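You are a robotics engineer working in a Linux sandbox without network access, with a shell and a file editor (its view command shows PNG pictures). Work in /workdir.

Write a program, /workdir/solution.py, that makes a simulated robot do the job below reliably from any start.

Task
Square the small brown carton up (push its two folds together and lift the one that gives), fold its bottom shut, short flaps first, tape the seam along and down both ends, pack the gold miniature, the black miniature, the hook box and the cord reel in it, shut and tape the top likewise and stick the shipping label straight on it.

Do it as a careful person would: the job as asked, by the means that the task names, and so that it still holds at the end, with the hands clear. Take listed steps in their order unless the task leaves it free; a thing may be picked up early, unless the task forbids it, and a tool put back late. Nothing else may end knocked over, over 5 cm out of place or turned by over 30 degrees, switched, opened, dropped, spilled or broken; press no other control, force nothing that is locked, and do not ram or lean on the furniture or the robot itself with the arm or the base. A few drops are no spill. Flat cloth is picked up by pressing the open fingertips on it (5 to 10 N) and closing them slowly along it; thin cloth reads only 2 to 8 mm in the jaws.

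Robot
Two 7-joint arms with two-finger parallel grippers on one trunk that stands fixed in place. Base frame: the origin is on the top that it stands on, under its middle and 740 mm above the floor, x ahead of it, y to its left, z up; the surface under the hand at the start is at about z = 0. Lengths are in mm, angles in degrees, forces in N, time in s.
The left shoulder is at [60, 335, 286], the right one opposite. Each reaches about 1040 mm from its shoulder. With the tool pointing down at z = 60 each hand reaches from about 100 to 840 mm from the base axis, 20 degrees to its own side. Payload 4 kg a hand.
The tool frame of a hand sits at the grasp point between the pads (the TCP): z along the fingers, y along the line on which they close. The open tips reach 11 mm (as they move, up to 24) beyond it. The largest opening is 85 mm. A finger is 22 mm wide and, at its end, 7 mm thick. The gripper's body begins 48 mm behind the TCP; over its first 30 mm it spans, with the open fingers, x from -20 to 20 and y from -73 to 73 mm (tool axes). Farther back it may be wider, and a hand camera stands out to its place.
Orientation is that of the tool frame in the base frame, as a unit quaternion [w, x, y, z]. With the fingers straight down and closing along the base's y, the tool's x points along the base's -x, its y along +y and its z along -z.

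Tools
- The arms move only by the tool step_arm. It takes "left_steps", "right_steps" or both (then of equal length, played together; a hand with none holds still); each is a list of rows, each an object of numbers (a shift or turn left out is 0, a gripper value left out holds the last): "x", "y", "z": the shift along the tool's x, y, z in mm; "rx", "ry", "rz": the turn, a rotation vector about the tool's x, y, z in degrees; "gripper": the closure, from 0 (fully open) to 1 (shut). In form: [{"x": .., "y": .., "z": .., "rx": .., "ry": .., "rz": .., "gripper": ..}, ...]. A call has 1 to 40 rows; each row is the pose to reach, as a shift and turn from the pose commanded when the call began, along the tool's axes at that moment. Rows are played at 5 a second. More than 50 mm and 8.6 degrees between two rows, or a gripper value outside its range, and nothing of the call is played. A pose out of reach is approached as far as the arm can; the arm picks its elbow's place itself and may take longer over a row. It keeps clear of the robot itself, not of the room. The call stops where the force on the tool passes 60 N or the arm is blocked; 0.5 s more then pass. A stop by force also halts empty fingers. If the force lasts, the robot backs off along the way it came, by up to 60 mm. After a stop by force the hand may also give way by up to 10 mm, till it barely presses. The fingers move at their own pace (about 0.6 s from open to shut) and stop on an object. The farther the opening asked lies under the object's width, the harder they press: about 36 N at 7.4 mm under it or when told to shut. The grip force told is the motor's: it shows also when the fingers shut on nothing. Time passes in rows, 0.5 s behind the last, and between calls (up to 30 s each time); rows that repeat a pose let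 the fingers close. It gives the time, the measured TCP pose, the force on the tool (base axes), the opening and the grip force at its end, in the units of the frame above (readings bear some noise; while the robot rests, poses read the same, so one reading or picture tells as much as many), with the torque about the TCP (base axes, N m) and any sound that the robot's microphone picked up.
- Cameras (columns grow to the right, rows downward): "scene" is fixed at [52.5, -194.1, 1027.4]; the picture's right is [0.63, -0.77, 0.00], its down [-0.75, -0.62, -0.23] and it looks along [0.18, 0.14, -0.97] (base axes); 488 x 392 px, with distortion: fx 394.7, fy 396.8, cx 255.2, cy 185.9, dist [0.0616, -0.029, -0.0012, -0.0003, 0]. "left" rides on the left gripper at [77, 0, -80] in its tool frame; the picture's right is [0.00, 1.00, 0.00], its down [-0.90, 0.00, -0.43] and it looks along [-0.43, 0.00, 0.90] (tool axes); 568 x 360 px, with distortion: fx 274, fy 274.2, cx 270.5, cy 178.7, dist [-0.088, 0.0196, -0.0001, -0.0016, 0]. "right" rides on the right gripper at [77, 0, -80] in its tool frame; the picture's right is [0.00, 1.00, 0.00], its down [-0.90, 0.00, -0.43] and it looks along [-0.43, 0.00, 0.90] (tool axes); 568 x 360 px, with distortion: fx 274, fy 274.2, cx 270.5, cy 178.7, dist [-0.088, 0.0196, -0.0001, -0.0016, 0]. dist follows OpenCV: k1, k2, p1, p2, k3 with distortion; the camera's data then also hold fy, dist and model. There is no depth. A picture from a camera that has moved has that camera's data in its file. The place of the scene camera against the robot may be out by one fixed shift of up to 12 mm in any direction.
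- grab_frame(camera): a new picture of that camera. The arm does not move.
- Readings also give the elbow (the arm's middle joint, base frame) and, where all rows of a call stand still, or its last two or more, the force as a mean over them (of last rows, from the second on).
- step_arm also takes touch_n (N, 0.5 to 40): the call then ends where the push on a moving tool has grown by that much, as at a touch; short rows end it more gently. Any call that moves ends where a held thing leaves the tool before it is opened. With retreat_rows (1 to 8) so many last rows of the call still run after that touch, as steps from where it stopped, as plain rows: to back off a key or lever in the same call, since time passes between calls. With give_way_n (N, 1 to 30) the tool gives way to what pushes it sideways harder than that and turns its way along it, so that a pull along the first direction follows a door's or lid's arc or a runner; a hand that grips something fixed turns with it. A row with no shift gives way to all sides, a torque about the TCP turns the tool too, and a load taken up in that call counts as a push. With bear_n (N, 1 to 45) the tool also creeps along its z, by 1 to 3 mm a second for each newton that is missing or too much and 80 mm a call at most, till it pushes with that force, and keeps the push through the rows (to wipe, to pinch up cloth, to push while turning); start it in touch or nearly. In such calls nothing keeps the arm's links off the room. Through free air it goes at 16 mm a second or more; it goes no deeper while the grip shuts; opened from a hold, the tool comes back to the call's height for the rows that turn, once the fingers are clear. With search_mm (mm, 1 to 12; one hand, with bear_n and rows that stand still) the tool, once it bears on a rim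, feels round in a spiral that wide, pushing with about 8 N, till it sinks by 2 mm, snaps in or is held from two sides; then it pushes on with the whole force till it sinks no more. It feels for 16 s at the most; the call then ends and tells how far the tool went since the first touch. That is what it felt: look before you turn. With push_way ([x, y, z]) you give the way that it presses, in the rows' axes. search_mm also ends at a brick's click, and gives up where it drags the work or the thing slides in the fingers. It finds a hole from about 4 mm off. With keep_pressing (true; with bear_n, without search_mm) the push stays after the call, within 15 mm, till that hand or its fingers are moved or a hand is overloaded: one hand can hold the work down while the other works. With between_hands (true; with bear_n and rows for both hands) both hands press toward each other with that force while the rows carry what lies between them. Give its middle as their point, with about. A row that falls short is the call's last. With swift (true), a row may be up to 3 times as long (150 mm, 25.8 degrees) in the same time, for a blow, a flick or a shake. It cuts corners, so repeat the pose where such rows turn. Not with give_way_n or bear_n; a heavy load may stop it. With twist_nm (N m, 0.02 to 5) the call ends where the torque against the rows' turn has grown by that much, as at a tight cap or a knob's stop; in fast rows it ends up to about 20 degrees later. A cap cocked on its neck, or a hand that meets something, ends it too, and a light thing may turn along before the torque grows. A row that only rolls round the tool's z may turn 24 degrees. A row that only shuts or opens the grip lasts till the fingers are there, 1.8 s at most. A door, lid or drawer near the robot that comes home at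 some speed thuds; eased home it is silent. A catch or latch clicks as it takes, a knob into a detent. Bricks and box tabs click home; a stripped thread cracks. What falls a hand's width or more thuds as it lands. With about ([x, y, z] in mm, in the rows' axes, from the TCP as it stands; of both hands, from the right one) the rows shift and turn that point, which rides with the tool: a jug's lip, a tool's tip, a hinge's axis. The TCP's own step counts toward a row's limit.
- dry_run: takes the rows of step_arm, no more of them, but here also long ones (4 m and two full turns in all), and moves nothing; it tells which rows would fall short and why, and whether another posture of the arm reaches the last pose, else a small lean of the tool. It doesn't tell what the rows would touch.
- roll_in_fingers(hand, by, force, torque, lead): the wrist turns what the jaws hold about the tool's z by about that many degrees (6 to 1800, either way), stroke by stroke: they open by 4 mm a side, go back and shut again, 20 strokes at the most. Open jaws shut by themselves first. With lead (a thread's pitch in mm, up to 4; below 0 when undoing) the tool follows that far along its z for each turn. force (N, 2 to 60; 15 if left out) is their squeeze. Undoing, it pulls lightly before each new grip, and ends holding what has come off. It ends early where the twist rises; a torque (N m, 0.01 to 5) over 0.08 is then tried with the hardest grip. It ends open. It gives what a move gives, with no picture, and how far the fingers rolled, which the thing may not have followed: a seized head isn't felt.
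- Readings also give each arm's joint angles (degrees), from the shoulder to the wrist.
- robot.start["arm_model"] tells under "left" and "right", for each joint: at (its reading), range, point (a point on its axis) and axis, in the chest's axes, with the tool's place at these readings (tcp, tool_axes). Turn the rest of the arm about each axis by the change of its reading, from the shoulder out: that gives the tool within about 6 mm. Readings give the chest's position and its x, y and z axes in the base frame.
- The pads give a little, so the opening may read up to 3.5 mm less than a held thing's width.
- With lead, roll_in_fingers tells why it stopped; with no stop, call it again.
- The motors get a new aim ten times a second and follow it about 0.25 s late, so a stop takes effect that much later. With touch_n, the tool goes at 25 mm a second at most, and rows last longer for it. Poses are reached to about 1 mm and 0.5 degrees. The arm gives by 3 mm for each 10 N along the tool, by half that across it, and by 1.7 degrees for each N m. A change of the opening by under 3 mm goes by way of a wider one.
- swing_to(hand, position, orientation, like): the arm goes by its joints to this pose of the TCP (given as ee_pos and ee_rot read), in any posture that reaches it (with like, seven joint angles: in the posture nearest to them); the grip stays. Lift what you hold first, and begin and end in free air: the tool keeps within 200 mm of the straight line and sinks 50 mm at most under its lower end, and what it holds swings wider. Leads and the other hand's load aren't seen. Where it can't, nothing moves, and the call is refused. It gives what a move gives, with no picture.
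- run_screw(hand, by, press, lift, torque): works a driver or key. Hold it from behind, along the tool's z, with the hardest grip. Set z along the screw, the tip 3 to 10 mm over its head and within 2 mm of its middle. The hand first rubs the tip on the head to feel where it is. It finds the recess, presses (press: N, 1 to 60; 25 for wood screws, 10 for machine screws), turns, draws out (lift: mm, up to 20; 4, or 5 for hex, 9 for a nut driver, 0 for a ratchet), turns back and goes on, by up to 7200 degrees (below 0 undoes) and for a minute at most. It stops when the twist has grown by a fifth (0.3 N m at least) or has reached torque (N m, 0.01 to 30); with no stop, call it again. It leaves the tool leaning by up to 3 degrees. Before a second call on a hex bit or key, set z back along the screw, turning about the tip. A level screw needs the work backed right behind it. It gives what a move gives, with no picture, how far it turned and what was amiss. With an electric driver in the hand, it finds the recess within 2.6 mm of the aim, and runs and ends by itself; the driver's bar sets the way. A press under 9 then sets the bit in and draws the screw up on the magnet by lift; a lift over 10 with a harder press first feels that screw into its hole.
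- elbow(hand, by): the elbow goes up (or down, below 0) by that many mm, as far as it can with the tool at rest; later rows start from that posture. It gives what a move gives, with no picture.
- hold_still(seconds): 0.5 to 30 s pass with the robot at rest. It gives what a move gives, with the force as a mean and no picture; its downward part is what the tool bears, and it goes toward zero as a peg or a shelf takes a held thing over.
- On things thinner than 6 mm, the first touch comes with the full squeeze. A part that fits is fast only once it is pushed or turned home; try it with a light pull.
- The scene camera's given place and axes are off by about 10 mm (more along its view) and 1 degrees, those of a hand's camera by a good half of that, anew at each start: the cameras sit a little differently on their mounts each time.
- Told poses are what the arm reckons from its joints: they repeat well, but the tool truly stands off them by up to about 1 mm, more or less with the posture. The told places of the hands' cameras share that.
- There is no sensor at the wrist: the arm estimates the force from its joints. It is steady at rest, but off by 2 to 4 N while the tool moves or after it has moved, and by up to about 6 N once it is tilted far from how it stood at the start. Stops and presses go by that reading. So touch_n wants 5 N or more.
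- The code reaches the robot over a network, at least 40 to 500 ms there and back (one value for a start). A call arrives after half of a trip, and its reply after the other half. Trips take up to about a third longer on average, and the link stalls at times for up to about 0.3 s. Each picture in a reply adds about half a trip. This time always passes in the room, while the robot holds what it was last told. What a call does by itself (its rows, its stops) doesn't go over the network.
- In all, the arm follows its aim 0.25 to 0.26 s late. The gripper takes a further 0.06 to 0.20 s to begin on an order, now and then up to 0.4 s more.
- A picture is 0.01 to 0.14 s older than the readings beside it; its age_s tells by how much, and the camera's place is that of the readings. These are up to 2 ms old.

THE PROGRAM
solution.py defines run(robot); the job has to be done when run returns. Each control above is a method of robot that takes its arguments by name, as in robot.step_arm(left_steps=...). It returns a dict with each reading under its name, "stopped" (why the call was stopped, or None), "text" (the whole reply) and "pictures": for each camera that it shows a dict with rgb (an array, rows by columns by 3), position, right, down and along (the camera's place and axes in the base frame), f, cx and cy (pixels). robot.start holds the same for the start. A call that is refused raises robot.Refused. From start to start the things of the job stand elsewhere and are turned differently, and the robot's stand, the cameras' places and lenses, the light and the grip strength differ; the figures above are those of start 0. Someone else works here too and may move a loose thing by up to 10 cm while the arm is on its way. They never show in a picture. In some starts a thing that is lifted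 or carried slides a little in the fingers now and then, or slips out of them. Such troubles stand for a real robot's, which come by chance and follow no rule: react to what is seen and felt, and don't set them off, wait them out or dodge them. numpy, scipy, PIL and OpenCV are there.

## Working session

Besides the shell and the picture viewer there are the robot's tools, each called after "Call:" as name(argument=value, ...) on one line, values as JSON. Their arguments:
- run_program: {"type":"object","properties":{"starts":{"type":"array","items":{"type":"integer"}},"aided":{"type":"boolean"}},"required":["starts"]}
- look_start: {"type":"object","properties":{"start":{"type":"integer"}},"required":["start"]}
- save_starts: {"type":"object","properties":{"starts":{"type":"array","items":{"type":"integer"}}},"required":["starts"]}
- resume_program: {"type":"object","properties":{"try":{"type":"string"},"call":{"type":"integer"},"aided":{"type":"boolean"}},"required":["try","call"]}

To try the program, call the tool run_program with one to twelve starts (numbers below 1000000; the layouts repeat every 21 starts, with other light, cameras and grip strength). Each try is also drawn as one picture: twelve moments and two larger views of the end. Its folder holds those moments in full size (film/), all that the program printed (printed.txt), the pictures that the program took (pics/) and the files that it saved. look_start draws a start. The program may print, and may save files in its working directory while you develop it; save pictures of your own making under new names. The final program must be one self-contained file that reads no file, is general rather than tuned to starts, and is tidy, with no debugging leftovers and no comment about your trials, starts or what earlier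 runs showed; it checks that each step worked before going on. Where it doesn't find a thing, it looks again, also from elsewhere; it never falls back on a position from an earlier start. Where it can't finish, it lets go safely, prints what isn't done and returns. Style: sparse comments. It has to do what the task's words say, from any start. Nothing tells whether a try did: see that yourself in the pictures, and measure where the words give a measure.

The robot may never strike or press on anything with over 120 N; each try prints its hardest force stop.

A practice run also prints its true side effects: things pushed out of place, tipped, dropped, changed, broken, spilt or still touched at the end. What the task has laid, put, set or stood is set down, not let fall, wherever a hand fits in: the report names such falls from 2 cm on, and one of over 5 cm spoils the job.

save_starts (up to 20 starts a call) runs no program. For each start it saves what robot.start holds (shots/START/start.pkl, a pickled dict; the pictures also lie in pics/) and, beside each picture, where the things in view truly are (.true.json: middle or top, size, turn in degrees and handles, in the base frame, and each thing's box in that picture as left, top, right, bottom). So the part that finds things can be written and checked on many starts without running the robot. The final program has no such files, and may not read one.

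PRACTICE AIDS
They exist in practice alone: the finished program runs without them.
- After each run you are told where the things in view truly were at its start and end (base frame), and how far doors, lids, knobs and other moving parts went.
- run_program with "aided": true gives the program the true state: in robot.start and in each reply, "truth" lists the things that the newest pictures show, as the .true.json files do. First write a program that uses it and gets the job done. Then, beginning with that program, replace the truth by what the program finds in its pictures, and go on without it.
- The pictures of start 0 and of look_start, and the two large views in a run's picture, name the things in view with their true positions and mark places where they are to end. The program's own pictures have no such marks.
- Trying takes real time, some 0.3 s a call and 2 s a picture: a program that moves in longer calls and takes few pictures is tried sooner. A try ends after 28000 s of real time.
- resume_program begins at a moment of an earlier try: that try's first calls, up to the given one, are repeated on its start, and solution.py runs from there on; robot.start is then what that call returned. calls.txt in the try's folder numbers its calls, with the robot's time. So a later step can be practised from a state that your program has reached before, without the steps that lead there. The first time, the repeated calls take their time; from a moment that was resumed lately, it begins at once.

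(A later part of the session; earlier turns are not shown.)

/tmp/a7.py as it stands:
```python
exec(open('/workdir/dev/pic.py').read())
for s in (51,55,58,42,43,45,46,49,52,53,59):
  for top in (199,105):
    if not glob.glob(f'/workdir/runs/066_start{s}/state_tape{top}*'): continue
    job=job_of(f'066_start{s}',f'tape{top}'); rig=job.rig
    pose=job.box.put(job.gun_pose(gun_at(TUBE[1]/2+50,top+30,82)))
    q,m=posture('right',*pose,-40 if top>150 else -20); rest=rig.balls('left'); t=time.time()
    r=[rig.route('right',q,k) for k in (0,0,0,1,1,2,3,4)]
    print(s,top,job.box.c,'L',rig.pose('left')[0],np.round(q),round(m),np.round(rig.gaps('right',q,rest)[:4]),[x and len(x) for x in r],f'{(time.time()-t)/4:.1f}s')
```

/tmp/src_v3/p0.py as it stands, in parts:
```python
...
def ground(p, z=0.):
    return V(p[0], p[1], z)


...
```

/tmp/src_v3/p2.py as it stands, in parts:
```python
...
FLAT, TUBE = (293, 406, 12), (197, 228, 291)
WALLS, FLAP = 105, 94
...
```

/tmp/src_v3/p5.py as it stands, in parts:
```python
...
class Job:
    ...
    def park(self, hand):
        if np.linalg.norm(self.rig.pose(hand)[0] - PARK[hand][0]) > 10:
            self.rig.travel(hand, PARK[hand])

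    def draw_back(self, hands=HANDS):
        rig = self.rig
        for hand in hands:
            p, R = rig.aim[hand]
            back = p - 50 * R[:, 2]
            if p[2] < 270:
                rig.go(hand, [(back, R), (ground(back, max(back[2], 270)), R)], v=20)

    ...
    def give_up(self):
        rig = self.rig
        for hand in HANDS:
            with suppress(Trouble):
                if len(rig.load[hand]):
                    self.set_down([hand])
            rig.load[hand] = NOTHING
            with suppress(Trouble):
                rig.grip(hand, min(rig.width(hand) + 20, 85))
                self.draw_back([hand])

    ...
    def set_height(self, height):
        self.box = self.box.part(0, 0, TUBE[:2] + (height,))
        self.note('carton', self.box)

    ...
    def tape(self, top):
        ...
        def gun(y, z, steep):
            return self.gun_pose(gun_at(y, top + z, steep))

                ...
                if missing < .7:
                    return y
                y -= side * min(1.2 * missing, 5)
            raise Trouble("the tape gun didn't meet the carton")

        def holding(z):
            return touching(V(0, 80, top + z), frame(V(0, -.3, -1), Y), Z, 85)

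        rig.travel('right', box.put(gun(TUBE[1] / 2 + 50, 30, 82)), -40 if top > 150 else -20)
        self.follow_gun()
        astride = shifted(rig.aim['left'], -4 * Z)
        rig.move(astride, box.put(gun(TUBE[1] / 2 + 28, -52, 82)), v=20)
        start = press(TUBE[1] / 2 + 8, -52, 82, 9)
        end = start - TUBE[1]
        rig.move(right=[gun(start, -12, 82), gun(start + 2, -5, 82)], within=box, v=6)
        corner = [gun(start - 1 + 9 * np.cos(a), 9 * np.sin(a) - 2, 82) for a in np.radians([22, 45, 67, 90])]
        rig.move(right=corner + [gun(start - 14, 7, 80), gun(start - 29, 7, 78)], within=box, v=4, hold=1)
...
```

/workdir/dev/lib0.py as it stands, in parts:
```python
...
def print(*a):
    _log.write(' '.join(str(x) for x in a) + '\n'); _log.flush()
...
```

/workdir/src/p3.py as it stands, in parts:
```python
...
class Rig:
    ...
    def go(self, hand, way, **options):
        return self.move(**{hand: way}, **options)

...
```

```bash
cd /workdir; python3 - <<'E'
s=open('src/p5.py').read()
s=s.replace('''            if p[2] < 270:
                rig.go(hand, [(back, R), (ground(back, max(back[2], 270)), R)], v=20)''','''            if p[2] < 335:
                rig.go(hand, [(back, R), (ground(back, max(back[2], 335)), R)], v=20)''')
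s=s.replace('''                with suppress(Trouble):
                    self.draw_back()
                    self.park('left')''','''                with suppress(Trouble):
                    self.draw_back()
                    self.set_height(top + FLAP)
                    self.park('left')''')
s=s.replace("gun(TUBE[1] / 2 + 50, 30, 82)","gun(TUBE[1] / 2 + 50, 25, 78)")
open('src/p5.py','w').write(s)
E
sed -i 's/top+30,82/top+25,78/' /tmp/a7.py; python3 /tmp/a7.py | cut -c1-170; cat dev/build.py; cat dev/post.py; cat dev/simall.sh
```

```text
51 199 [252.7 -91.4   0. ] L [ 242.3 -151.4  215.6] [ 21.  37. -40.  58. -22. 107. -59.] 10 [ 26. 193. 166. 182.] [3, 3, 3, 4, 3, 2, 3, 3] 1.2s
55 199 [254.3 -93.4   0. ] L [ 244.3 -148.3  216.2] [ 21.  37. -40.  58. -21. 107. -58.] 10 [ 24. 192. 167. 182.] [3, 3, 3, 3, 2, 3, 3, 2] 1.1s
55 105 [242.6 -96.3   0. ] L [ 244.6 -149.5  121. ] [ 29.  35. -20.  74. -28.  97. -41.] 20 [ 15. 198. 118.  88.] [2, 2, 2, 2, 2, 2, 2, 2] 1.1s
58 199 [259.2 -89.1   0. ] L [ 244.1 -148.2  215.7] [ 21.  38. -40.  57. -21. 107. -59.] 10 [ 30. 193. 171. 182.] [3, 3, 2, 3, 3, 2, 2, 2] 1.1s
58 105 [ 242.5 -101.4    0. ] L [ 245.1 -154.9  121.3] [ 28.  34. -20.  75. -28.  97. -41.] 20 [ 15. 198. 117.  88.] [2, 2, 2, 2, 2, 2, 2, 2] 1.1s
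42 199 [238.  -97.6   0. ] L [ 231.2 -157.1  215.1] [ 20.  35. -40.  62. -23. 105. -58.] 12 [ 20. 194. 153. 182.] [2, 2, 2, 2, 2, 2, 2, 2] 1.2s
42 105 [227.2 -99.2   0. ] L [ 229.6 -152.7  120.9] [ 29.  33. -20.  78. -29.  95. -41.] 22 [ 15. 198. 104.  88.] [2, 2, 2, 2, 2, 2, 2, 2] 1.3s
43 199 [240.9 -89.8   0. ] L [ 232.2 -149.9  215.9] [ 22.  36. -40.  60. -22. 106. -59.] 11 [ 20. 194. 156. 182.] [2, 2, 2, 2, 2, 2, 2, 2] 1.3s
43 105 [229.1 -98.4   0. ] L [ 230.6 -151.4  122.9] [ 30.  33. -20.  77. -28.  96. -41.] 21 [ 13. 198. 104.  88.] [2, 2, 2, 2, 2, 2, 2, 2] 1.3s
45 199 [246.1 -95.7   0. ] L [ 239.  -150.5  218. ] [ 21.  36. -40.  60. -22. 106. -58.] 11 [ 19. 192. 157. 182.] [2, 2, 2, 2, 2, 2, 2, 2] 1.1s
45 105 [236.1 -97.6   0. ] L [ 237.3 -151.   121.1] [ 29.  34. -20.  76. -28.  96. -41.] 21 [ 14. 198. 112.  88.] [2, 2, 2, 2, 2, 2, 2, 2] 1.3s
46 199 [256.1 -90.    0. ] L [ 245.6 -151.   215.3] [ 22.  38. -40.  57. -21. 108. -59.] 9 [ 23. 192. 167. 182.] [3, 2, 2, 2, 2, 2, 2, 2] 1.1s
46 105 [241.  -97.8   0. ] L [ 243.2 -151.7  121.2] [ 29.  35. -20.  75. -28.  97. -41.] 20 [ 15. 198. 115.  88.] [2, 2, 2, 2, 2, 2, 2, 2] 1.1s
49 199 [251.1 -94.5   0. ] L [ 243.3 -148.4  215.6] [ 21.  37. -40.  59. -21. 107. -58.] 10 [ 18. 191. 160. 182.] [3, 3, 3, 2, 3, 2, 2, 2] 1.1s
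49 105 [242.4 -98.3   0. ] L [ 243.7 -151.4  121. ] [ 29.  35. -20.  75. -28.  97. -41.] 20 [ 14. 198. 116.  88.] [2, 2, 2, 2, 2, 2, 2, 2] 1.1s
52 199 [240.9 -94.4   0. ] L [ 233.2 -149.7  215.4] [ 21.  36. -40.  61. -22. 106. -58.] 11 [ 18. 193. 153. 182.] [2, 2, 2, 2, 2, 2, 2, 2] 1.2s
52 105 [ 230.5 -102.4    0. ] L [ 232.2 -157.   121.7] [ 30.  33. -20.  77. -28.  96. -40.] 21 [ 12. 197. 102.  88.] [2, 2, 2, 2, 2, 2, 2, 2] 1.2s
53 199 [252.5 -95.5   0. ] L [ 244.  -149.6  215.6] [ 21.  37. -40.  59. -21. 108. -58.] 9 [ 17. 191. 160. 182.] [3, 3, 3, 4, 3, 2, 2, 2] 1.0s
53 105 [240.8 -98.4   0. ] L [ 241.6 -150.8  120.9] [ 29.  34. -20.  75. -28.  97. -41.] 20 [ 16. 199. 118.  88.] [2, 2, 2, 2, 2, 2, 2, 2] 1.1s
59 199 [244.4 -94.    0. ] L [ 234.5 -153.2  215.2] [ 21.  36. -40.  61. -22. 106. -58.] 11 [ 23. 194. 159. 182.] [2, 2, 2, 2, 2, 2, 2, 2] 1.1s
59 105 [ 232.6 -101.9    0. ] L [ 234.9 -155.8  121. ] [ 29.  33. -20.  77. -28.  96. -40.] 21 [ 14. 198. 106.  88.] [2, 2, 2, 2, 2, 2, 2, 2] 1.2s
"""build.py [final | dev [run_dir step]] [extra.py]"""
import sys, glob, base64, os
src = ''.join(open(f).read() for f in sorted(glob.glob('/workdir/src/p?.py')))
a = sys.argv[1:]
if a[0] != 'final':
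    src += open('/workdir/dev/post.py').read()
    if len(a) > 2 and not a[1].endswith('.py'):
        d = glob.glob(f'/workdir/runs/{a[1]}*')[0]; f = glob.glob(f'{d}/state_{a[2]}_*.pkl')[0]
        print(os.path.basename(d), 'call', f.split('_')[-1][:-4])
        src += f"\nSTATE = {base64.b64encode(open(f, 'rb').read())!r}\nFIRST = {a[2]!r}\n"
    if a[-1].endswith('.py'): src += open(a[-1]).read()
open('/workdir/solution.py', 'w').write(src)


# ================= development harness
import pickle, base64, traceback, sys, time as _time
np.set_printoptions(precision=1, suppress=True, linewidth=200)
STATE = FIRST = None; LAST = None; SIM = globals().get('SIM', False)
_log = open('log.txt', 'w')
def log(*a):
    _log.write(' '.join(' '.join(str(x).split()).replace('[ ', '[').replace(' ]', ']') for x in a) + '\n'); _log.flush()
def _truth(r):
    out = []
    for t in r.get('truth', []):
        nm = t['name']
        if nm.startswith('small brown'):
            nm = nm[19:]
            if nm == 'inside': out.append(f"in{t['top']}/{t['yaw']}")
            elif nm == '' and 'yaw' in t: out.append(f"body{t['centre']}/{t['yaw']}/{t.get('tilt')}")
            elif nm == 'left wall': out.append(f"W={t['now']:.0f}")
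            elif 'flap' in nm and abs(t['now']) > 2.5: out.append(f"{nm[0]}{nm.split()[1][0].upper()}={t['now']:.0f}")
        elif 'centre' in t and 'yaw' in t:
            k = (tuple(t['centre']), t['yaw'], t.get('tilt'))
            if _seen.get(nm) != k: out.append(f"{nm}{t['centre']}/{t['yaw']}/{t.get('tilt')}"); _seen[nm] = k
    s = ' '.join(sorted(out)).replace('.0', '').replace(', ', ',')
    if s and s != _seen.get(0): log('      T', s)
    _seen[0] = s
_seen = {}
class Spy:
    def __init__(s, r): s.r, s.start, s.Refused, s.n = r, r.start, r.Refused, 0
    def __getattr__(s, name):
        def call(**k):
            s.n += 1
            try: r = getattr(s.r, name)(**k)
            except s.Refused as e: log(s.n, 'REFUSED', name, e); raise
            if name == 'grab_frame': log(s.n, 'picture', k['camera']); _truth(r)
            for line in r.get('text', '').split('\n'):
                if 'short' in line or 'reach' in line: log(s.n, 'SHORT', line[-200:])
            if r.get('sound'): log(s.n, 'SOUND', r['sound'])
            if r.get('stopped') and 'changed by' not in r['stopped']: log(s.n, 'STOP', r['stopped'][:110], *[(h[0], r[h + '_ee_pos'], r[h + '_force']) for h in HANDS])
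            return r
        return call
def _where():
    f = sys._getframe(2)
    while f and type(f.f_locals.get('self')).__name__ != 'Job': f = f.f_back
    return f'{f.f_code.co_name}:{f.f_lineno}' if f else ''
def _show(rig, h, tag):
    l = rig.last
    log(rig.robot.n, f"{l['time']:.0f}s", tag, h[0], np.round(rig.pose(h)[0]).astype(int), 'd', rig.give(h), 'F', np.round(l[h + '_force']).astype(int), 'w', round(rig.width(h), 1), *(['g', rig.give(h, (ROLLER - ON_GUN[0]) @ ON_GUN[1])] if 'tape' in tag and h == 'right' or 'press' in tag else []), *(['q', np.round(rig.joints(h)).astype(int)] if 'travel' in tag else []))
_move, _travel, _note = Rig.move, Rig.travel, Job.note
def move(rig, left=None, right=None, **k):
    w = _where()
    if SIM: rig.robot.r.tag = w
    try: r = _move(rig, left, right, **k)
    finally:
        for h, x in zip(HANDS, (left, right)):
            if x is not None: _show(rig, h, w + (' TOUCH' if rig.last['stopped'] else ''))
        _truth(rig.last)
    return r
def travel(rig, h, *a):
    w = _where()
    if SIM: rig.robot.r.tag = w + '*'
    try: _travel(rig, h, *a)
    finally: _show(rig, h, w + ' travel')
def note(job, name, b): log('   note', name, b.c, round(b.yaw, 1), b.size); _note(job, name, b)
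Rig.move, Rig.travel, Job.note = move, travel, note
def _tell(name, show=lambda r: r):
    f = globals()[name]
    def g(*a, **k):
        r = f(*a, **k); log('   =', name, *([r.c, round(r.yaw, 1), r.size, 'q', _Q[-1:]] if isinstance(r, Block) else [show(r)])); return r
    globals()[name] = g
_Q = []; _fit = fit
def fit(*a, **k):
    r = _fit(*a, **k); _Q.append(round(float(r[2]), 2)); return r
for _n in ('find_flat', 'find_label', 'find_gun', 'find_item', 'find_box', 'hub_in_hand', 'label_in_hand'): _tell(_n)
_tell('tape_on_end', lambda r: r * 100); _tell('plan_rise', lambda r: f'{r[0].knots[0]} {r[0].knots[3]} {r[1]:.1f}')
_tell('calibrate', len)
def _flat(x):
    if isinstance(x, Block): return ('Block', x.c, x.yaw, x.size)
    if isinstance(x, Rise): return ('Rise', x.x, x.fold, x.z)
    if isinstance(x, dict): return {k: _flat(v) for k, v in x.items()}
    return [_flat(v) for v in x] if isinstance(x, list) else x
def _unflat(x):
    if isinstance(x, tuple) and len(x) == 4 and isinstance(x[0], str) and x[0] == 'Block': return Block(*x[1:])
    if isinstance(x, tuple) and len(x) == 4 and isinstance(x[0], str) and x[0] == 'Rise':
        r = Rise(x[1]); r.fold, r.z = x[2:]; return r
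    if isinstance(x, dict): return {k: _unflat(v) for k, v in x.items()}
    return [_unflat(v) for v in x] if isinstance(x, list) else x
def save(job, name):
    if not SIM:
        pickle.dump((_flat({k: v for k, v in vars(job).items() if k != 'rig'}), _flat({k: v for k, v in vars(job.rig).items() if k not in ('robot', 'random', 'last')}), {k: v for k, v in job.rig.last.items() if k not in ('pictures', 'truth')}, job.rig.robot.n), open(f'state_{name}_{job.rig.robot.n}.pkl', 'wb'))
def load(robot):
    spy = Spy(robot)
    if not STATE: return Job(spy)
    a, b, last, spy.n = pickle.loads(base64.b64decode(STATE))
    if 'left_ee_pos' not in robot.start: spy.start = last
    job = Job(spy); vars(job).update(_unflat(a)); vars(job.rig).update(_unflat(b)); return job
def _saving(name):
    f = getattr(Job, name)
    def g(job, *a): save(job, name + ''.join(str(x) for x in a if isinstance(x, int))); return f(job, *a)
    setattr(Job, name, g)
_saving('tape')
def run(robot):
    job = load(robot); _truth(robot.start)
    try:
        if 'custom' in globals(): return custom(job, job.rig)
        for k, (name, step) in list(enumerate(job.steps()))[int(FIRST or 0):LAST]:
            log('==', k, name); save(job, k); step()
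        log('== finished'); save(job, 'end')
    except Trouble as e: log('TROUBLE', e); print('TROUBLE', e); SIM or robot.grab_frame(camera='scene'); job.give_up()
    except Exception: log(traceback.format_exc()); print(traceback.format_exc()[-600:])
#!/bin/bash
cd /workdir; L=${@:-$(seq 0 19)}
for i in $L; do echo $i; done | xargs -P 2 -I{} sh -c 'Q=1 OMP_NUM_THREADS=1 python3 dev/sim2.py {} > /tmp/out{}.txt 2>&1'
for i in $L; do cat /tmp/out$i.txt | tail -4 | cut -c1-420; done
```

```bash
cd /workdir; python3 dev/build.py final; python3 -m pyflakes solution.py 2>&1 | head; python3 - <<'E'
import re,ast
s=open('/workdir/solution.py').read()
t=ast.parse(s)
names=set()
for n in ast.walk(t):
    if isinstance(n,(ast.FunctionDef,ast.ClassDef)): names.add(n.name)
for n in t.body:
    if isinstance(n,ast.Assign):
        for x in ast.walk(n.targets[0]):
            if isinstance(x,ast.Name): names.add(x.id)
print([n for n in names if len(re.findall(r'\b'+n+r'\b',s))<2])
print(len(s.split('\n')), max(map(len,s.split('\n'))))
E
```

```text
python3.13: No module named pyflakes
[]
1786 161
```

Call:
run_program(starts=[62,65,68,69,71,75,78,81,82,72,77,63])

```text
start 62: the program ran to its end; ended at 1171 s after 395 calls; force stops 0; side effects: none; picture: runs/067_start62/film.png
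truly, at the start (base frame, mm): gold miniature middle [451.0, 199.0, 51.0], turned -78.0 degrees; small brown carton inside top [79.0, -102.0, 99.0], turned -96.0 degrees; black miniature middle [387.0, 186.0, 51.0], turned -78.0 degrees; hook box middle [242.0, 156.0, 24.0], turned -78.0 degrees; cord reel middle [319.0, 172.0, 30.0], turned -78.0 degrees; shipping label middle [307.0, -312.0, 75.0], turned -97.0 degrees; carton leaflet middle [549.0, -187.0, 133.0], turned -96.0 degrees; order board middle [343.0, 177.0, 6.0], turned -78.0 degrees; label feeder middle [333.0, -315.0, 38.0], turned -97.0 degrees; blue team shirt middle [654.0, 220.0, 31.0], its own corners (two of the hem, then the upper outer ends) [[686.0, 232.0, 9.0], [660.0, 238.0, 1.0], [596.0, 307.0, 1.0], [681.0, 121.0, 2.0]], the middle of its top edge [610.0, 204.0, 2.0], 21% lying open; small brown carton left top flap middle [220.0, -101.0, 9.0], turned to 0.0 degrees (shut 90.0, open 0.0); small brown carton front top flap middle [222.0, -117.0, 2.0], turned to 0.0 degrees (shut 90.0, open 0.0); small brown carton back top flap middle [202.0, -305.0, 12.0], turned to 0.0 degrees (shut 90.0, open 0.0); small brown carton left wall middle [125.0, -91.0, 9.0], turned to 2.0 degrees (shut 90.0, open 0.0)
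truly, at the end (base frame, mm): small brown carton middle [130.0, -100.0, 52.0], turned 88.0 degrees; shipping label middle [180.0, -101.0, 105.0], turned 178.0 degrees; small brown carton left top flap middle [223.0, -163.0, 99.0], turned to 89.8 degrees (shut 90.0, open 0.0); small brown carton left wall middle [223.0, -211.0, 52.0], turned to 88.1 degrees (shut 90.0, open 0.0); small brown carton back top flap middle [276.0, -98.0, 103.0], turned to 89.9 degrees (shut 90.0, open 0.0); small brown carton front top flap middle [178.0, -101.0, 103.0], turned to 90.0 degrees (shut 90.0, open 0.0); label feeder middle [333.0, -315.0, 38.0], turned -97.0 degrees; small brown carton back wall middle [324.0, -100.0, 52.0], turned to 91.9 degrees (shut 90.0, open 0.0); small brown carton right top flap middle [231.0, -36.0, 99.0], turned to 89.8 degrees (shut 90.0, open 0.0); red tape gun middle [155.0, -472.0, 29.0], turned 9.0 degrees; carton leaflet middle [549.0, -187.0, 133.0], turned -96.0 degrees; small brown carton right wall middle [231.0, 12.0, 52.0], turned to 88.1 degrees (shut 90.0, open 0.0); order board middle [343.0, 177.0, 6.0], turned -79.0 degrees
truly, parts that move: small brown carton left top flap turns from 90 (shut) to 0 (open) degrees: 0 at the start, 0 to 93.7 on the way, 89.8 at the end; small brown carton front top flap turns from 90 (shut) to 0 (open) degrees: 0 at the start, -0.2 to 90.2 on the way, 90 at the end; small brown carton back top flap turns from 90 (shut) to 0 (open) degrees: 0 at the start, -5.2 to 90.2 on the way, 89.9 at the end; small brown carton left wall turns from 90 (shut) to 0 (open) degrees: 2 at the start, 2 to 133.4 on the way, 88.1 at the end; small brown carton back wall turns from 90 (shut) to 0 (open) degrees: 178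 at the start, 46.6 to 178 on the way, 91.9 at the end; small brown carton back bottom flap turns from 90 (shut) to 0 (open) degrees: 0 at the start, -1.1 to 90.2 on the way, 90 at the end; small brown carton right top flap turns from 90 (shut) to 0 (open) degrees: -0 at the start, -0 to 94.2 on the way, 89.8 at the end; small brown carton left bottom flap turns from 90 (shut) to 0 (open) degrees: 0 at the start, 0 to 94 on the way, 89.8 at the end

start 65: the program ran to its end; ended at 1130 s after 406 calls; force stops 0; side effects: none; picture: runs/067_start65/film.png
truly, at the start (base frame, mm): gold miniature middle [409.0, 155.0, 51.0], turned -95.0 degrees; small brown carton inside top [108.0, -86.0, 99.0], turned -100.0 degrees; black miniature middle [344.0, 161.0, 51.0], turned -95.0 degrees; hook box middle [197.0, 175.0, 24.0], turned -95.0 degrees; cord reel middle [275.0, 168.0, 30.0], turned -95.0 degrees; shipping label middle [323.0, -306.0, 75.0], turned -92.0 degrees; carton leaflet middle [559.0, -202.0, 133.0], turned -97.0 degrees; order board middle [299.0, 165.0, 6.0], turned -95.0 degrees; label feeder middle [349.0, -307.0, 38.0], turned -92.0 degrees; blue team shirt middle [654.0, 221.0, 31.0], its own corners (two of the hem, then the upper outer ends) [[686.0, 232.0, 9.0], [660.0, 239.0, 1.0], [596.0, 307.0, 1.0], [681.0, 121.0, 2.0]], the middle of its top edge [610.0, 204.0, 2.0], 21% lying open; small brown carton back top flap middle [217.0, -297.0, 12.0], turned to 0.0 degrees (shut 90.0, open 0.0); small brown carton left top flap middle [248.0, -95.0, 9.0], turned to 0.0 degrees (shut 90.0, open 0.0); small brown carton front top flap middle [249.0, -110.0, 2.0], turned to 0.0 degrees (shut 90.0, open 0.0)
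truly, at the end (base frame, mm): small brown carton middle [136.0, -98.0, 52.0], turned 88.0 degrees; shipping label middle [184.0, -100.0, 105.0], turned 178.0 degrees; small brown carton left top flap middle [229.0, -162.0, 99.0], turned to 89.8 degrees (shut 90.0, open 0.0); small brown carton left wall middle [229.0, -210.0, 52.0], turned to 88.0 degrees (shut 90.0, open 0.0); small brown carton back top flap middle [282.0, -97.0, 103.0], turned to 89.9 degrees (shut 90.0, open 0.0); small brown carton front top flap middle [184.0, -100.0, 103.0], turned to 90.1 degrees (shut 90.0, open 0.0); label feeder middle [349.0, -307.0, 38.0], turned -92.0 degrees; small brown carton back wall middle [330.0, -99.0, 52.0], turned to 92.0 degrees (shut 90.0, open 0.0); small brown carton right top flap middle [237.0, -35.0, 99.0], turned to 89.8 degrees (shut 90.0, open 0.0); red tape gun middle [184.0, -486.0, 29.0], turned 12.0 degrees; carton leaflet middle [559.0, -202.0, 133.0], turned -97.0 degrees; small brown carton right wall middle [238.0, 13.0, 52.0], turned to 88.0 degrees (shut 90.0, open 0.0); order board middle [299.0, 166.0, 6.0], turned -96.0 degrees
truly, parts that move: small brown carton back top flap turns from 90 (shut) to 0 (open) degrees: 0 at the start, -4.9 to 90.3 on the way, 89.9 at the end; small brown carton left top flap turns from 90 (shut) to 0 (open) degrees: 0 at the start, 0 to 93.5 on the way, 89.8 at the end; small brown carton front top flap turns from 90 (shut) to 0 (open) degrees: 0 at the start, -0.4 to 90.2 on the way, 90.1 at the end; small brown carton back wall turns from 90 (shut) to 0 (open) degrees: 178 at the start, 45.4 to 178 on the way, 92 at the end; small brown carton back bottom flap turns from 90 (shut) to 0 (open) degrees: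 0 at the start, -1 to 90.3 on the way, 90 at the end; small brown carton left wall turns from 90 (shut) to 0 (open) degrees: 2 at the start, 2 to 134.6 on the way, 88 at the end; small brown carton left bottom flap turns from 90 (shut) to 0 (open) degrees: 0 at the start, 0 to 93.7 on the way, 89.8 at the end; small brown carton front bottom flap turns from 90 (shut) to 0 (open) degrees: 0 at the start, -4.8 to 90.2 on the way, 90 at the end

start 68: the program ran to its end; ended at 1154 s after 395 calls; force stops 0; side effects: none; picture: runs/067_start68/film.png
truly, at the start (base frame, mm): gold miniature middle [305.0, 116.0, 51.0], turned -150.0 degrees; small brown carton inside top [70.0, -71.0, 99.0], turned -90.0 degrees; black miniature middle [273.0, 173.0, 51.0], turned -150.0 degrees; hook box middle [200.0, 302.0, 24.0], turned -151.0 degrees; cord reel middle [239.0, 233.0, 30.0], turned -150.0 degrees; shipping label middle [339.0, -346.0, 75.0], turned -90.0 degrees; carton leaflet middle [540.0, -166.0, 133.0], turned -90.0 degrees; label feeder middle [365.0, -346.0, 38.0], turned -90.0 degrees; small brown carton back top flap middle [214.0, -261.0, 12.0], turned to 0.0 degrees (shut 90.0, open 0.0); blue team shirt middle [654.0, 220.0, 31.0], its own corners (two of the hem, then the upper outer ends) [[686.0, 232.0, 9.0], [660.0, 238.0, 1.0], [596.0, 307.0, 1.0], [681.0, 121.0, 2.0]], the middle of its top edge [610.0, 204.0, 2.0], 21% lying open; small brown carton front top flap middle [214.0, -71.0, 2.0], turned to 0.0 degrees (shut 90.0, open 0.0); small brown carton left top flap middle [210.0, -56.0, 9.0], turned to 0.0 degrees (shut 90.0, open 0.0); order board middle [251.0, 212.0, 6.0], turned -150.0 degrees; small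 brown carton back wall middle [115.0, -261.0, 12.0], turned to 178.0 degrees (shut 90.0, open 0.0); small brown carton left wall middle [115.0, -56.0, 9.0], turned to 2.0 degrees (shut 90.0, open 0.0)
truly, at the end (base frame, mm): small brown carton middle [144.0, -96.0, 52.0], turned 88.0 degrees; shipping label middle [193.0, -97.0, 105.0], turned 179.0 degrees; small brown carton left top flap middle [237.0, -160.0, 99.0], turned to 89.8 degrees (shut 90.0, open 0.0); small brown carton left wall middle [238.0, -208.0, 52.0], turned to 88.0 degrees (shut 90.0, open 0.0); small brown carton back top flap middle [289.0, -94.0, 103.0], turned to 90.0 degrees (shut 90.0, open 0.0); small brown carton front top flap middle [192.0, -98.0, 103.0], turned to 90.0 degrees (shut 90.0, open 0.0); label feeder middle [365.0, -346.0, 38.0], turned -90.0 degrees; small brown carton back wall middle [338.0, -96.0, 52.0], turned to 92.0 degrees (shut 90.0, open 0.0); small brown carton right top flap middle [244.0, -33.0, 99.0], turned to 89.8 degrees (shut 90.0, open 0.0); carton leaflet middle [540.0, -166.0, 133.0], turned -90.0 degrees; red tape gun middle [128.0, -481.0, 29.0], turned 5.0 degrees; small brown carton right wall middle [244.0, 16.0, 52.0], turned to 88.0 degrees (shut 90.0, open 0.0); order board middle [251.0, 212.0, 6.0], turned -150.0 degrees
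truly, parts that move: small brown carton back top flap turns from 90 (shut) to 0 (open) degrees: 0 at the start, -5.7 to 90.2 on the way, 90 at the end; small brown carton front top flap turns from 90 (shut) to 0 (open) degrees: 0 at the start, -0.1 to 90.3 on the way, 90 at the end; small brown carton left top flap turns from 90 (shut) to 0 (open) degrees: 0 at the start, 0 to 93.5 on the way, 89.8 at the end; small brown carton back wall turns from 90 (shut) to 0 (open) degrees: 178 at the start, 47.1 to 178 on the way, 92 at the end; small brown carton left wall turns from 90 (shut) to 0 (open) degrees: 2 at the start, 2 to 132.9 on the way, 88 at the end; small brown carton back bottom flap turns from 90 (shut) to 0 (open) degrees: 0 at the start, -0.9 to 90.3 on the way, 90 at the end; small brown carton right top flap turns from 90 (shut) to 0 (open) degrees: -0 at the start, -0 to 94.3 on the way, 89.8 at the end; small brown carton right wall turns from 90 (shut) to 0 (open) degrees: 2 at the start, 2 to 132.9 on the way, 88 at the end

start 69: the program ran to its end; ended at 1070 s after 395 calls; force stops 0; side effects: none; picture: runs/067_start69/film.png
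truly, at the start (base frame, mm): gold miniature middle [355.0, 199.0, 51.0], turned -93.0 degrees; small brown carton inside top [104.0, -129.0, 99.0], turned -101.0 degrees; black miniature middle [290.0, 203.0, 51.0], turned -93.0 degrees; hook box middle [143.0, 211.0, 24.0], turned -93.0 degrees; cord reel middle [221.0, 207.0, 30.0], turned -93.0 degrees; shipping label middle [317.0, -354.0, 75.0], turned -102.0 degrees; carton leaflet middle [538.0, -243.0, 133.0], turned -94.0 degrees; label feeder middle [343.0, -359.0, 38.0], turned -102.0 degrees; blue team shirt middle [654.0, 171.0, 31.0], its own corners (two of the hem, then the upper outer ends) [[686.0, 182.0, 9.0], [660.0, 189.0, 1.0], [596.0, 257.0, 1.0], [681.0, 71.0, 2.0]], the middle of its top edge [610.0, 154.0, 2.0], 21% lying open; order board middle [245.0, 205.0, 6.0], turned -93.0 degrees; small brown carton back top flap middle [208.0, -342.0, 12.0], turned to 0.0 degrees (shut 90.0, open 0.0); small brown carton left top flap middle [243.0, -140.0, 9.0], turned to 0.0 degrees (shut 90.0, open 0.0); small brown carton front top flap middle [244.0, -156.0, 2.0], turned to 0.0 degrees (shut 90.0, open 0.0)
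truly, at the end (base frame, mm): small brown carton middle [133.0, -97.0, 52.0], turned 89.0 degrees; shipping label middle [182.0, -98.0, 105.0], turned 180.0 degrees; small brown carton left top flap middle [227.0, -160.0, 99.0], turned to 89.8 degrees (shut 90.0, open 0.0); small brown carton left wall middle [228.0, -208.0, 52.0], turned to 88.0 degrees (shut 90.0, open 0.0); small brown carton back top flap middle [279.0, -94.0, 103.0], turned to 90.0 degrees (shut 90.0, open 0.0); small brown carton front top flap middle [181.0, -98.0, 103.0], turned to 90.1 degrees (shut 90.0, open 0.0); label feeder middle [343.0, -359.0, 38.0], turned -102.0 degrees; small brown carton back wall middle [327.0, -95.0, 52.0], turned to 92.0 degrees (shut 90.0, open 0.0); small brown carton right top flap middle [233.0, -32.0, 99.0], turned to 89.8 degrees (shut 90.0, open 0.0); carton leaflet middle [538.0, -243.0, 133.0], turned -94.0 degrees; red tape gun middle [207.0, -517.0, 29.0], turned 7.0 degrees; small brown carton right wall middle [232.0, 16.0, 52.0], turned to 88.0 degrees (shut 90.0, open 0.0); order board middle [245.0, 205.0, 6.0], turned -93.0 degrees
truly, parts that move: small brown carton back top flap turns from 90 (shut) to 0 (open) degrees: 0 at the start, -5.2 to 90.2 on the way, 90 at the end; small brown carton left top flap turns from 90 (shut) to 0 (open) degrees: 0 at the start, 0 to 94.1 on the way, 89.8 at the end; small brown carton front top flap turns from 90 (shut) to 0 (open) degrees: 0 at the start, -0.3 to 90.2 on the way, 90.1 at the end; small brown carton back wall turns from 90 (shut) to 0 (open) degrees: 178 at the start, 45.5 to 178 on the way, 92 at the end; small brown carton left wall turns from 90 (shut) to 0 (open) degrees: 2 at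 the start, 2 to 134.5 on the way, 88 at the end; small brown carton back bottom flap turns from 90 (shut) to 0 (open) degrees: 0 at the start, -1.1 to 90.2 on the way, 90 at the end; small brown carton left bottom flap turns from 90 (shut) to 0 (open) degrees: 0 at the start, 0 to 93.8 on the way, 89.8 at the end; small brown carton front bottom flap turns from 90 (shut) to 0 (open) degrees: 0 at the start, -4.1 to 90.2 on the way, 90 at the end

start 71: the program ran to its end; ended at 1250 s after 405 calls; force stops 0; side effects: none; picture: runs/067_start71/film.png
truly, at the start (base frame, mm): gold miniature middle [143.0, 219.0, 51.0], turned 88.0 degrees; small brown carton inside top [70.0, -71.0, 99.0], turned -90.0 degrees; black miniature middle [208.0, 217.0, 51.0], turned 88.0 degrees; hook box middle [356.0, 213.0, 24.0], turned 88.0 degrees; cord reel middle [277.0, 215.0, 30.0], turned 89.0 degrees; shipping label middle [339.0, -346.0, 75.0], turned -90.0 degrees; carton leaflet middle [540.0, -166.0, 133.0], turned -90.0 degrees; order board middle [253.0, 216.0, 6.0], turned 88.0 degrees; label feeder middle [365.0, -346.0, 38.0], turned -90.0 degrees; small brown carton left top flap middle [210.0, -56.0, 9.0], turned to 0.0 degrees (shut 90.0, open 0.0); small brown carton front top flap middle [214.0, -71.0, 2.0], turned to 0.0 degrees (shut 90.0, open 0.0); small brown carton back top flap middle [214.0, -261.0, 12.0], turned to 0.0 degrees (shut 90.0, open 0.0)
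truly, at the end (base frame, mm): small brown carton middle [147.0, -100.0, 52.0], turned 88.0 degrees; shipping label middle [195.0, -100.0, 105.0], turned 173.0 degrees; small brown carton left top flap middle [240.0, -164.0, 99.0], turned to 89.8 degrees (shut 90.0, open 0.0); small brown carton left wall middle [240.0, -212.0, 52.0], turned to 88.0 degrees (shut 90.0, open 0.0); small brown carton back top flap middle [292.0, -99.0, 103.0], turned to 90.0 degrees (shut 90.0, open 0.0); small brown carton front top flap middle [195.0, -102.0, 103.0], turned to 90.1 degrees (shut 90.0, open 0.0); label feeder middle [365.0, -346.0, 38.0], turned -90.0 degrees; small brown carton back wall middle [340.0, -101.0, 52.0], turned to 92.0 degrees (shut 90.0, open 0.0); small brown carton right top flap middle [247.0, -37.0, 99.0], turned to 89.8 degrees (shut 90.0, open 0.0); carton leaflet middle [540.0, -166.0, 133.0], turned -90.0 degrees; red tape gun middle [128.0, -480.0, 29.0], turned 5.0 degrees; small brown carton right wall middle [248.0, 11.0, 52.0], turned to 88.0 degrees (shut 90.0, open 0.0); order board middle [253.0, 216.0, 6.0], turned 88.0 degrees
truly, parts that move: small brown carton left top flap turns from 90 (shut) to 0 (open) degrees: 0 at the start, 0 to 93.9 on the way, 89.8 at the end; small brown carton front top flap turns from 90 (shut) to 0 (open) degrees: 0 at the start, -0.1 to 90.2 on the way, 90.1 at the end; small brown carton back top flap turns from 90 (shut) to 0 (open) degrees: 0 at the start, -5.7 to 90.2 on the way, 90 at the end; small brown carton back wall turns from 90 (shut) to 0 (open) degrees: 178 at the start, 47.4 to 178 on the way, 92 at the end; small brown carton back bottom flap turns from 90 (shut) to 0 (open) degrees: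 0 at the start, -1 to 90.2 on the way, 90 at the end; small brown carton left wall turns from 90 (shut) to 0 (open) degrees: 2 at the start, 2 to 132.6 on the way, 88 at the end; small brown carton right top flap turns from 90 (shut) to 0 (open) degrees: -0 at the start, -0 to 94.2 on the way, 89.8 at the end; small brown carton right wall turns from 90 (shut) to 0 (open) degrees: 2 at the start, 2 to 132.6 on the way, 88 at the end
the gold miniature isn't where it was

start 75: the program ran to its end; ended at 1035 s after 393 calls; force stops 0; side effects: none; picture: runs/067_start75/film.png
truly, at the start (base frame, mm): gold miniature middle [250.0, 284.0, 51.0], turned 51.0 degrees; small brown carton inside top [70.0, -71.0, 99.0], turned -90.0 degrees; black miniature middle [300.0, 243.0, 51.0], turned 51.0 degrees; hook box middle [415.0, 150.0, 24.0], turned 51.0 degrees; cord reel middle [354.0, 200.0, 30.0], turned 51.0 degrees; shipping label middle [339.0, -346.0, 75.0], turned -90.0 degrees; order board middle [335.0, 215.0, 6.0], turned 51.0 degrees; carton leaflet middle [540.0, -166.0, 133.0], turned -90.0 degrees; blue team shirt middle [654.0, 220.0, 31.0], its own corners (two of the hem, then the upper outer ends) [[686.0, 232.0, 9.0], [660.0, 238.0, 1.0], [596.0, 307.0, 1.0], [681.0, 121.0, 2.0]], the middle of its top edge [610.0, 204.0, 2.0], 21% lying open; small brown carton left top flap middle [210.0, -56.0, 9.0], turned to 0.0 degrees (shut 90.0, open 0.0); small brown carton front top flap middle [214.0, -71.0, 2.0], turned to 0.0 degrees (shut 90.0, open 0.0); label feeder middle [365.0, -346.0, 38.0], turned -90.0 degrees; small brown carton back top flap middle [214.0, -261.0, 12.0], turned to 0.0 degrees (shut 90.0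, open 0.0); small brown carton left wall middle [115.0, -56.0, 9.0], turned to 2.0 degrees (shut 90.0, open 0.0)
truly, at the end (base frame, mm): small brown carton middle [145.0, -98.0, 52.0], turned 88.0 degrees; shipping label middle [194.0, -100.0, 105.0], turned 178.0 degrees; small brown carton left top flap middle [238.0, -162.0, 99.0], turned to 89.8 degrees (shut 90.0, open 0.0); small brown carton left wall middle [237.0, -210.0, 52.0], turned to 88.0 degrees (shut 90.0, open 0.0); small brown carton back top flap middle [291.0, -97.0, 103.0], turned to 90.0 degrees (shut 90.0, open 0.0); small brown carton front top flap middle [193.0, -100.0, 103.0], turned to 90.1 degrees (shut 90.0, open 0.0); label feeder middle [365.0, -346.0, 38.0], turned -90.0 degrees; small brown carton back wall middle [339.0, -99.0, 52.0], turned to 92.0 degrees (shut 90.0, open 0.0); small brown carton right top flap middle [246.0, -35.0, 99.0], turned to 89.8 degrees (shut 90.0, open 0.0); carton leaflet middle [540.0, -166.0, 133.0], turned -90.0 degrees; red tape gun middle [127.0, -480.0, 29.0], turned 5.0 degrees; small brown carton right wall middle [247.0, 13.0, 52.0], turned to 88.0 degrees (shut 90.0, open 0.0); order board middle [335.0, 215.0, 6.0], turned 51.0 degrees
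truly, parts that move: small brown carton left top flap turns from 90 (shut) to 0 (open) degrees: 0 at the start, 0 to 93.7 on the way, 89.8 at the end; small brown carton front top flap turns from 90 (shut) to 0 (open) degrees: 0 at the start, -0.4 to 90.2 on the way, 90.1 at the end; small brown carton back top flap turns from 90 (shut) to 0 (open) degrees: 0 at the start, -4.2 to 90.2 on the way, 90 at the end; small brown carton left wall turns from 90 (shut) to 0 (open) degrees: 2 at the start, 2 to 132.4 on the way, 88 at the end; small brown carton back wall turns from 90 (shut) to 0 (open) degrees: 178 at the start, 47.6 to 178 on the way, 92 at the end; small brown carton back bottom flap turns from 90 (shut) to 0 (open) degrees: 0 at the start, -1.5 to 90.3 on the way, 90 at the end; small brown carton right top flap turns from 90 (shut) to 0 (open) degrees: -0 at the start, -0 to 94.5 on the way, 89.8 at the end; small brown carton right wall turns from 90 (shut) to 0 (open) degrees: 2 at the start, 2 to 132.4 on the way, 88 at the end

start 78: the program ran to its end; ended at 1147 s after 415 calls; force stops 0; side effects: none; picture: runs/067_start78/film.png
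truly, at the start (base frame, mm): gold miniature middle [202.0, 111.0, 51.0], turned 152.0 degrees; small brown carton inside top [106.0, -86.0, 99.0], turned -107.0 degrees; black miniature middle [232.0, 168.0, 51.0], turned 152.0 degrees; hook box middle [301.0, 300.0, 24.0], turned 152.0 degrees; cord reel middle [264.0, 229.0, 30.0], turned 152.0 degrees; shipping label middle [329.0, -327.0, 75.0], turned -88.0 degrees; carton leaflet middle [563.0, -140.0, 133.0], turned -99.0 degrees; order board middle [253.0, 208.0, 6.0], turned 152.0 degrees; blue team shirt middle [654.0, 221.0, 31.0], its own corners (two of the hem, then the upper outer ends) [[686.0, 232.0, 9.0], [660.0, 239.0, 1.0], [596.0, 307.0, 1.0], [681.0, 121.0, 2.0]], the middle of its top edge [610.0, 204.0, 2.0], 21% lying open; label feeder middle [355.0, -326.0, 38.0], turned -88.0 degrees; small brown carton left top flap middle [244.0, -112.0, 9.0], turned to 0.0 degrees (shut 90.0, open 0.0); small brown carton front top flap middle [244.0, -127.0, 2.0], turned to 0.0 degrees (shut 90.0, open 0.0); small brown carton back top flap middle [190.0, -309.0, 12.0], turned to 0.0 degrees (shut 90.0, open 0.0); small brown carton left wall middle [153.0, -85.0, 9.0], turned to 2.0 degrees (shut 90.0, open 0.0)
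truly, at the end (base frame, mm): small brown carton middle [146.0, -101.0, 52.0], turned 89.0 degrees; shipping label middle [196.0, -101.0, 105.0], turned 180.0 degrees; small brown carton left top flap middle [240.0, -164.0, 99.0], turned to 89.9 degrees (shut 90.0, open 0.0); small brown carton left wall middle [241.0, -212.0, 52.0], turned to 88.5 degrees (shut 90.0, open 0.0); small brown carton back top flap middle [291.0, -99.0, 103.0], turned to 90.0 degrees (shut 90.0, open 0.0); small brown carton front top flap middle [194.0, -102.0, 103.0], turned to 90.1 degrees (shut 90.0, open 0.0); label feeder middle [355.0, -326.0, 38.0], turned -88.0 degrees; small brown carton back wall middle [339.0, -99.0, 52.0], turned to 91.5 degrees (shut 90.0, open 0.0); small brown carton right top flap middle [244.0, -37.0, 99.0], turned to 89.9 degrees (shut 90.0, open 0.0); red tape gun middle [165.0, -494.0, 29.0], turned 6.0 degrees; small brown carton right wall middle [244.0, 11.0, 52.0], turned to 88.5 degrees (shut 90.0, open 0.0); carton leaflet middle [563.0, -140.0, 133.0], turned -99.0 degrees; order board middle [253.0, 208.0, 6.0], turned 152.0 degrees
truly, parts that move: small brown carton left top flap turns from 90 (shut) to 0 (open) degrees: 0 at the start, 0 to 94.1 on the way, 89.9 at the end; small brown carton front top flap turns from 90 (shut) to 0 (open) degrees: 0 at the start, -0.2 to 90.3 on the way, 90.1 at the end; small brown carton back top flap turns from 90 (shut) to 0 (open) degrees: 0 at the start, -5.9 to 90.2 on the way, 90 at the end; small brown carton left wall turns from 90 (shut) to 0 (open) degrees: 2 at the start, 2 to 133.7 on the way, 88.5 at the end; small brown carton back wall turns from 90 (shut) to 0 (open) degrees: 178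 at the start, 46.3 to 178 on the way, 91.5 at the end; small brown carton left bottom flap turns from 90 (shut) to 0 (open) degrees: 0 at the start, 0 to 94 on the way, 89.8 at the end; small brown carton front bottom flap turns from 90 (shut) to 0 (open) degrees: 0 at the start, -4.5 to 90.2 on the way, 90 at the end; small brown carton back bottom flap turns from 90 (shut) to 0 (open) degrees: 0 at the start, -1 to 90.3 on the way, 90 at the end

start 81: the program ran to its end; ended at 1050 s after 401 calls; force stops 0; side effects: none; picture: runs/067_start81/film.png
truly, at the start (base frame, mm): gold miniature middle [150.0, 155.0, 51.0], turned 93.0 degrees; small brown carton inside top [70.0, -71.0, 99.0], turned -90.0 degrees; black miniature middle [215.0, 159.0, 51.0], turned 93.0 degrees; hook box middle [363.0, 166.0, 24.0], turned 93.0 degrees; cord reel middle [284.0, 162.0, 30.0], turned 93.0 degrees; shipping label middle [339.0, -346.0, 75.0], turned -90.0 degrees; carton leaflet middle [540.0, -166.0, 133.0], turned -90.0 degrees; label feeder middle [365.0, -346.0, 38.0], turned -90.0 degrees; order board middle [260.0, 161.0, 6.0], turned 93.0 degrees; small brown carton back top flap middle [214.0, -261.0, 12.0], turned to 0.0 degrees (shut 90.0, open 0.0); blue team shirt middle [654.0, 221.0, 31.0], its own corners (two of the hem, then the upper outer ends) [[686.0, 232.0, 9.0], [660.0, 239.0, 1.0], [596.0, 307.0, 1.0], [681.0, 121.0, 2.0]], the middle of its top edge [610.0, 204.0, 2.0], 21% lying open; small brown carton left top flap middle [210.0, -56.0, 9.0], turned to 0.0 degrees (shut 90.0, open 0.0); small brown carton front top flap middle [214.0, -71.0, 2.0], turned to 0.0 degrees (shut 90.0, open 0.0)
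truly, at the end (base frame, mm): small brown carton middle [145.0, -101.0, 52.0], turned 87.0 degrees; shipping label middle [195.0, -104.0, 105.0], turned 177.0 degrees; small brown carton left top flap middle [238.0, -166.0, 99.0], turned to 89.8 degrees (shut 90.0, open 0.0); small brown carton left wall middle [237.0, -214.0, 52.0], turned to 88.0 degrees (shut 90.0, open 0.0); small brown carton back top flap middle [291.0, -101.0, 103.0], turned to 90.0 degrees (shut 90.0, open 0.0); small brown carton front top flap middle [193.0, -103.0, 103.0], turned to 90.1 degrees (shut 90.0, open 0.0); label feeder middle [365.0, -346.0, 38.0], turned -90.0 degrees; small brown carton back wall middle [339.0, -103.0, 52.0], turned to 92.0 degrees (shut 90.0, open 0.0); small brown carton right top flap middle [246.0, -38.0, 99.0], turned to 89.8 degrees (shut 90.0, open 0.0); carton leaflet middle [540.0, -166.0, 133.0], turned -90.0 degrees; red tape gun middle [130.0, -480.0, 29.0], turned 5.0 degrees; small brown carton right wall middle [247.0, 10.0, 52.0], turned to 88.0 degrees (shut 90.0, open 0.0); order board middle [260.0, 161.0, 6.0], turned 93.0 degrees
truly, parts that move: small brown carton back top flap turns from 90 (shut) to 0 (open) degrees: 0 at the start, -5.6 to 90.3 on the way, 90 at the end; small brown carton left top flap turns from 90 (shut) to 0 (open) degrees: 0 at the start, 0 to 93.6 on the way, 89.8 at the end; small brown carton front top flap turns from 90 (shut) to 0 (open) degrees: 0 at the start, -0.3 to 90.3 on the way, 90.1 at the end; small brown carton back wall turns from 90 (shut) to 0 (open) degrees: 178 at the start, 46.2 to 178 on the way, 92 at the end; small brown carton back bottom flap turns from 90 (shut) to 0 (open) degrees: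 0 at the start, 0 to 90.3 on the way, 90 at the end; small brown carton left wall turns from 90 (shut) to 0 (open) degrees: 2 at the start, 2 to 133.8 on the way, 88 at the end; small brown carton right top flap turns from 90 (shut) to 0 (open) degrees: -0 at the start, -0 to 94.4 on the way, 89.8 at the end; small brown carton right wall turns from 90 (shut) to 0 (open) degrees: 2 at the start, 2 to 133.8 on the way, 88 at the end
the hook box wasn't caught

start 82: the program ran to its end; ended at 1084 s after 401 calls; force stops 0; side effects: none; picture: runs/067_start82/film.png
truly, at the start (base frame, mm): gold miniature middle [368.0, 125.0, 51.0], turned -110.0 degrees; small brown carton inside top [90.0, -114.0, 99.0], turned -98.0 degrees; black miniature middle [306.0, 147.0, 51.0], turned -110.0 degrees; hook box middle [167.0, 196.0, 24.0], turned -110.0 degrees; cord reel middle [241.0, 170.0, 30.0], turned -110.0 degrees; shipping label middle [339.0, -346.0, 75.0], turned -90.0 degrees; label feeder middle [365.0, -346.0, 38.0], turned -90.0 degrees; carton leaflet middle [579.0, -138.0, 133.0], turned -83.0 degrees; small brown carton back top flap middle [206.0, -321.0, 12.0], turned to 0.0 degrees (shut 90.0, open 0.0); small brown carton front top flap middle [232.0, -133.0, 2.0], turned to 0.0 degrees (shut 90.0, open 0.0); small brown carton left top flap middle [230.0, -118.0, 9.0], turned to 0.0 degrees (shut 90.0, open 0.0); order board middle [264.0, 162.0, 6.0], turned -110.0 degrees; small brown carton back wall middle [108.0, -308.0, 12.0], turned to 178.0 degrees (shut 90.0, open 0.0); small brown carton left wall middle [136.0, -105.0, 9.0], turned to 2.0 degrees (shut 90.0, open 0.0); red tape gun middle [122.0, -498.0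, 29.0], turned 4.0 degrees
truly, at the end (base frame, mm): small brown carton middle [145.0, -93.0, 52.0], turned 87.0 degrees; shipping label middle [194.0, -96.0, 105.0], turned 177.0 degrees; small brown carton left top flap middle [237.0, -159.0, 99.0], turned to 89.8 degrees (shut 90.0, open 0.0); small brown carton left wall middle [236.0, -207.0, 52.0], turned to 88.0 degrees (shut 90.0, open 0.0); small brown carton back top flap middle [290.0, -94.0, 103.0], turned to 90.0 degrees (shut 90.0, open 0.0); small brown carton front top flap middle [193.0, -96.0, 103.0], turned to 90.1 degrees (shut 90.0, open 0.0); label feeder middle [365.0, -346.0, 38.0], turned -90.0 degrees; small brown carton back wall middle [339.0, -97.0, 52.0], turned to 92.0 degrees (shut 90.0, open 0.0); small brown carton right top flap middle [246.0, -32.0, 99.0], turned to 89.8 degrees (shut 90.0, open 0.0); small brown carton right wall middle [247.0, 17.0, 52.0], turned to 88.0 degrees (shut 90.0, open 0.0); red tape gun middle [121.0, -498.0, 29.0], turned 4.0 degrees; carton leaflet middle [579.0, -138.0, 133.0], turned -83.0 degrees; order board middle [264.0, 162.0, 6.0], turned -110.0 degrees
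truly, parts that move: small brown carton back top flap turns from 90 (shut) to 0 (open) degrees: 0 at the start, -5.3 to 90.2 on the way, 90 at the end; small brown carton front top flap turns from 90 (shut) to 0 (open) degrees: 0 at the start, 0 to 90.2 on the way, 90.1 at the end; small brown carton left top flap turns from 90 (shut) to 0 (open) degrees: 0 at the start, 0 to 94 on the way, 89.8 at the end; small brown carton back wall turns from 90 (shut) to 0 (open) degrees: 178 at the start, 47.6 to 178 on the way, 92 at the end; small brown carton left wall turns from 90 (shut) to 0 (open) degrees: 2 at the start, 2 to 132.4 on the way, 88 at the end; small brown carton back bottom flap turns from 90 (shut) to 0 (open) degrees: 0 at the start, -0.7 to 90.2 on the way, 90 at the end; small brown carton left bottom flap turns from 90 (shut) to 0 (open) degrees: 0 at the start, 0 to 94.2 on the way, 89.8 at the end; small brown carton front bottom flap turns from 90 (shut) to 0 (open) degrees: 0 at the start, -4.9 to 90.3 on the way, 90 at the end

start 72: the program ran to its end; ended at 1023 s after 392 calls; force stops 0; side effects: none; picture: runs/067_start72/film.png
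truly, at the start (base frame, mm): gold miniature middle [469.0, 240.0, 51.0], turned -63.0 degrees; small brown carton inside top [70.0, -71.0, 99.0], turned -90.0 degrees; black miniature middle [411.0, 211.0, 51.0], turned -63.0 degrees; hook box middle [279.0, 143.0, 24.0], turned -63.0 degrees; cord reel middle [350.0, 179.0, 30.0], turned -63.0 degrees; shipping label middle [339.0, -346.0, 75.0], turned -90.0 degrees; carton leaflet middle [540.0, -166.0, 133.0], turned -90.0 degrees; blue team shirt middle [654.0, 221.0, 31.0], its own corners (two of the hem, then the upper outer ends) [[686.0, 232.0, 9.0], [660.0, 239.0, 1.0], [596.0, 307.0, 1.0], [681.0, 121.0, 2.0]], the middle of its top edge [610.0, 204.0, 2.0], 21% lying open; label feeder middle [365.0, -346.0, 38.0], turned -90.0 degrees; order board middle [371.0, 190.0, 6.0], turned -63.0 degrees; small brown carton back top flap middle [214.0, -261.0, 12.0], turned to 0.0 degrees (shut 90.0, open 0.0); small brown carton front top flap middle [214.0, -71.0, 2.0], turned to 0.0 degrees (shut 90.0, open 0.0); small brown carton left top flap middle [210.0, -56.0, 9.0], turned to 0.0 degrees (shut 90.0, open 0.0); small brown carton back wall middle [115.0, -261.0, 12.0], turned to 178.0 degrees (shut 90.0, open 0.0)
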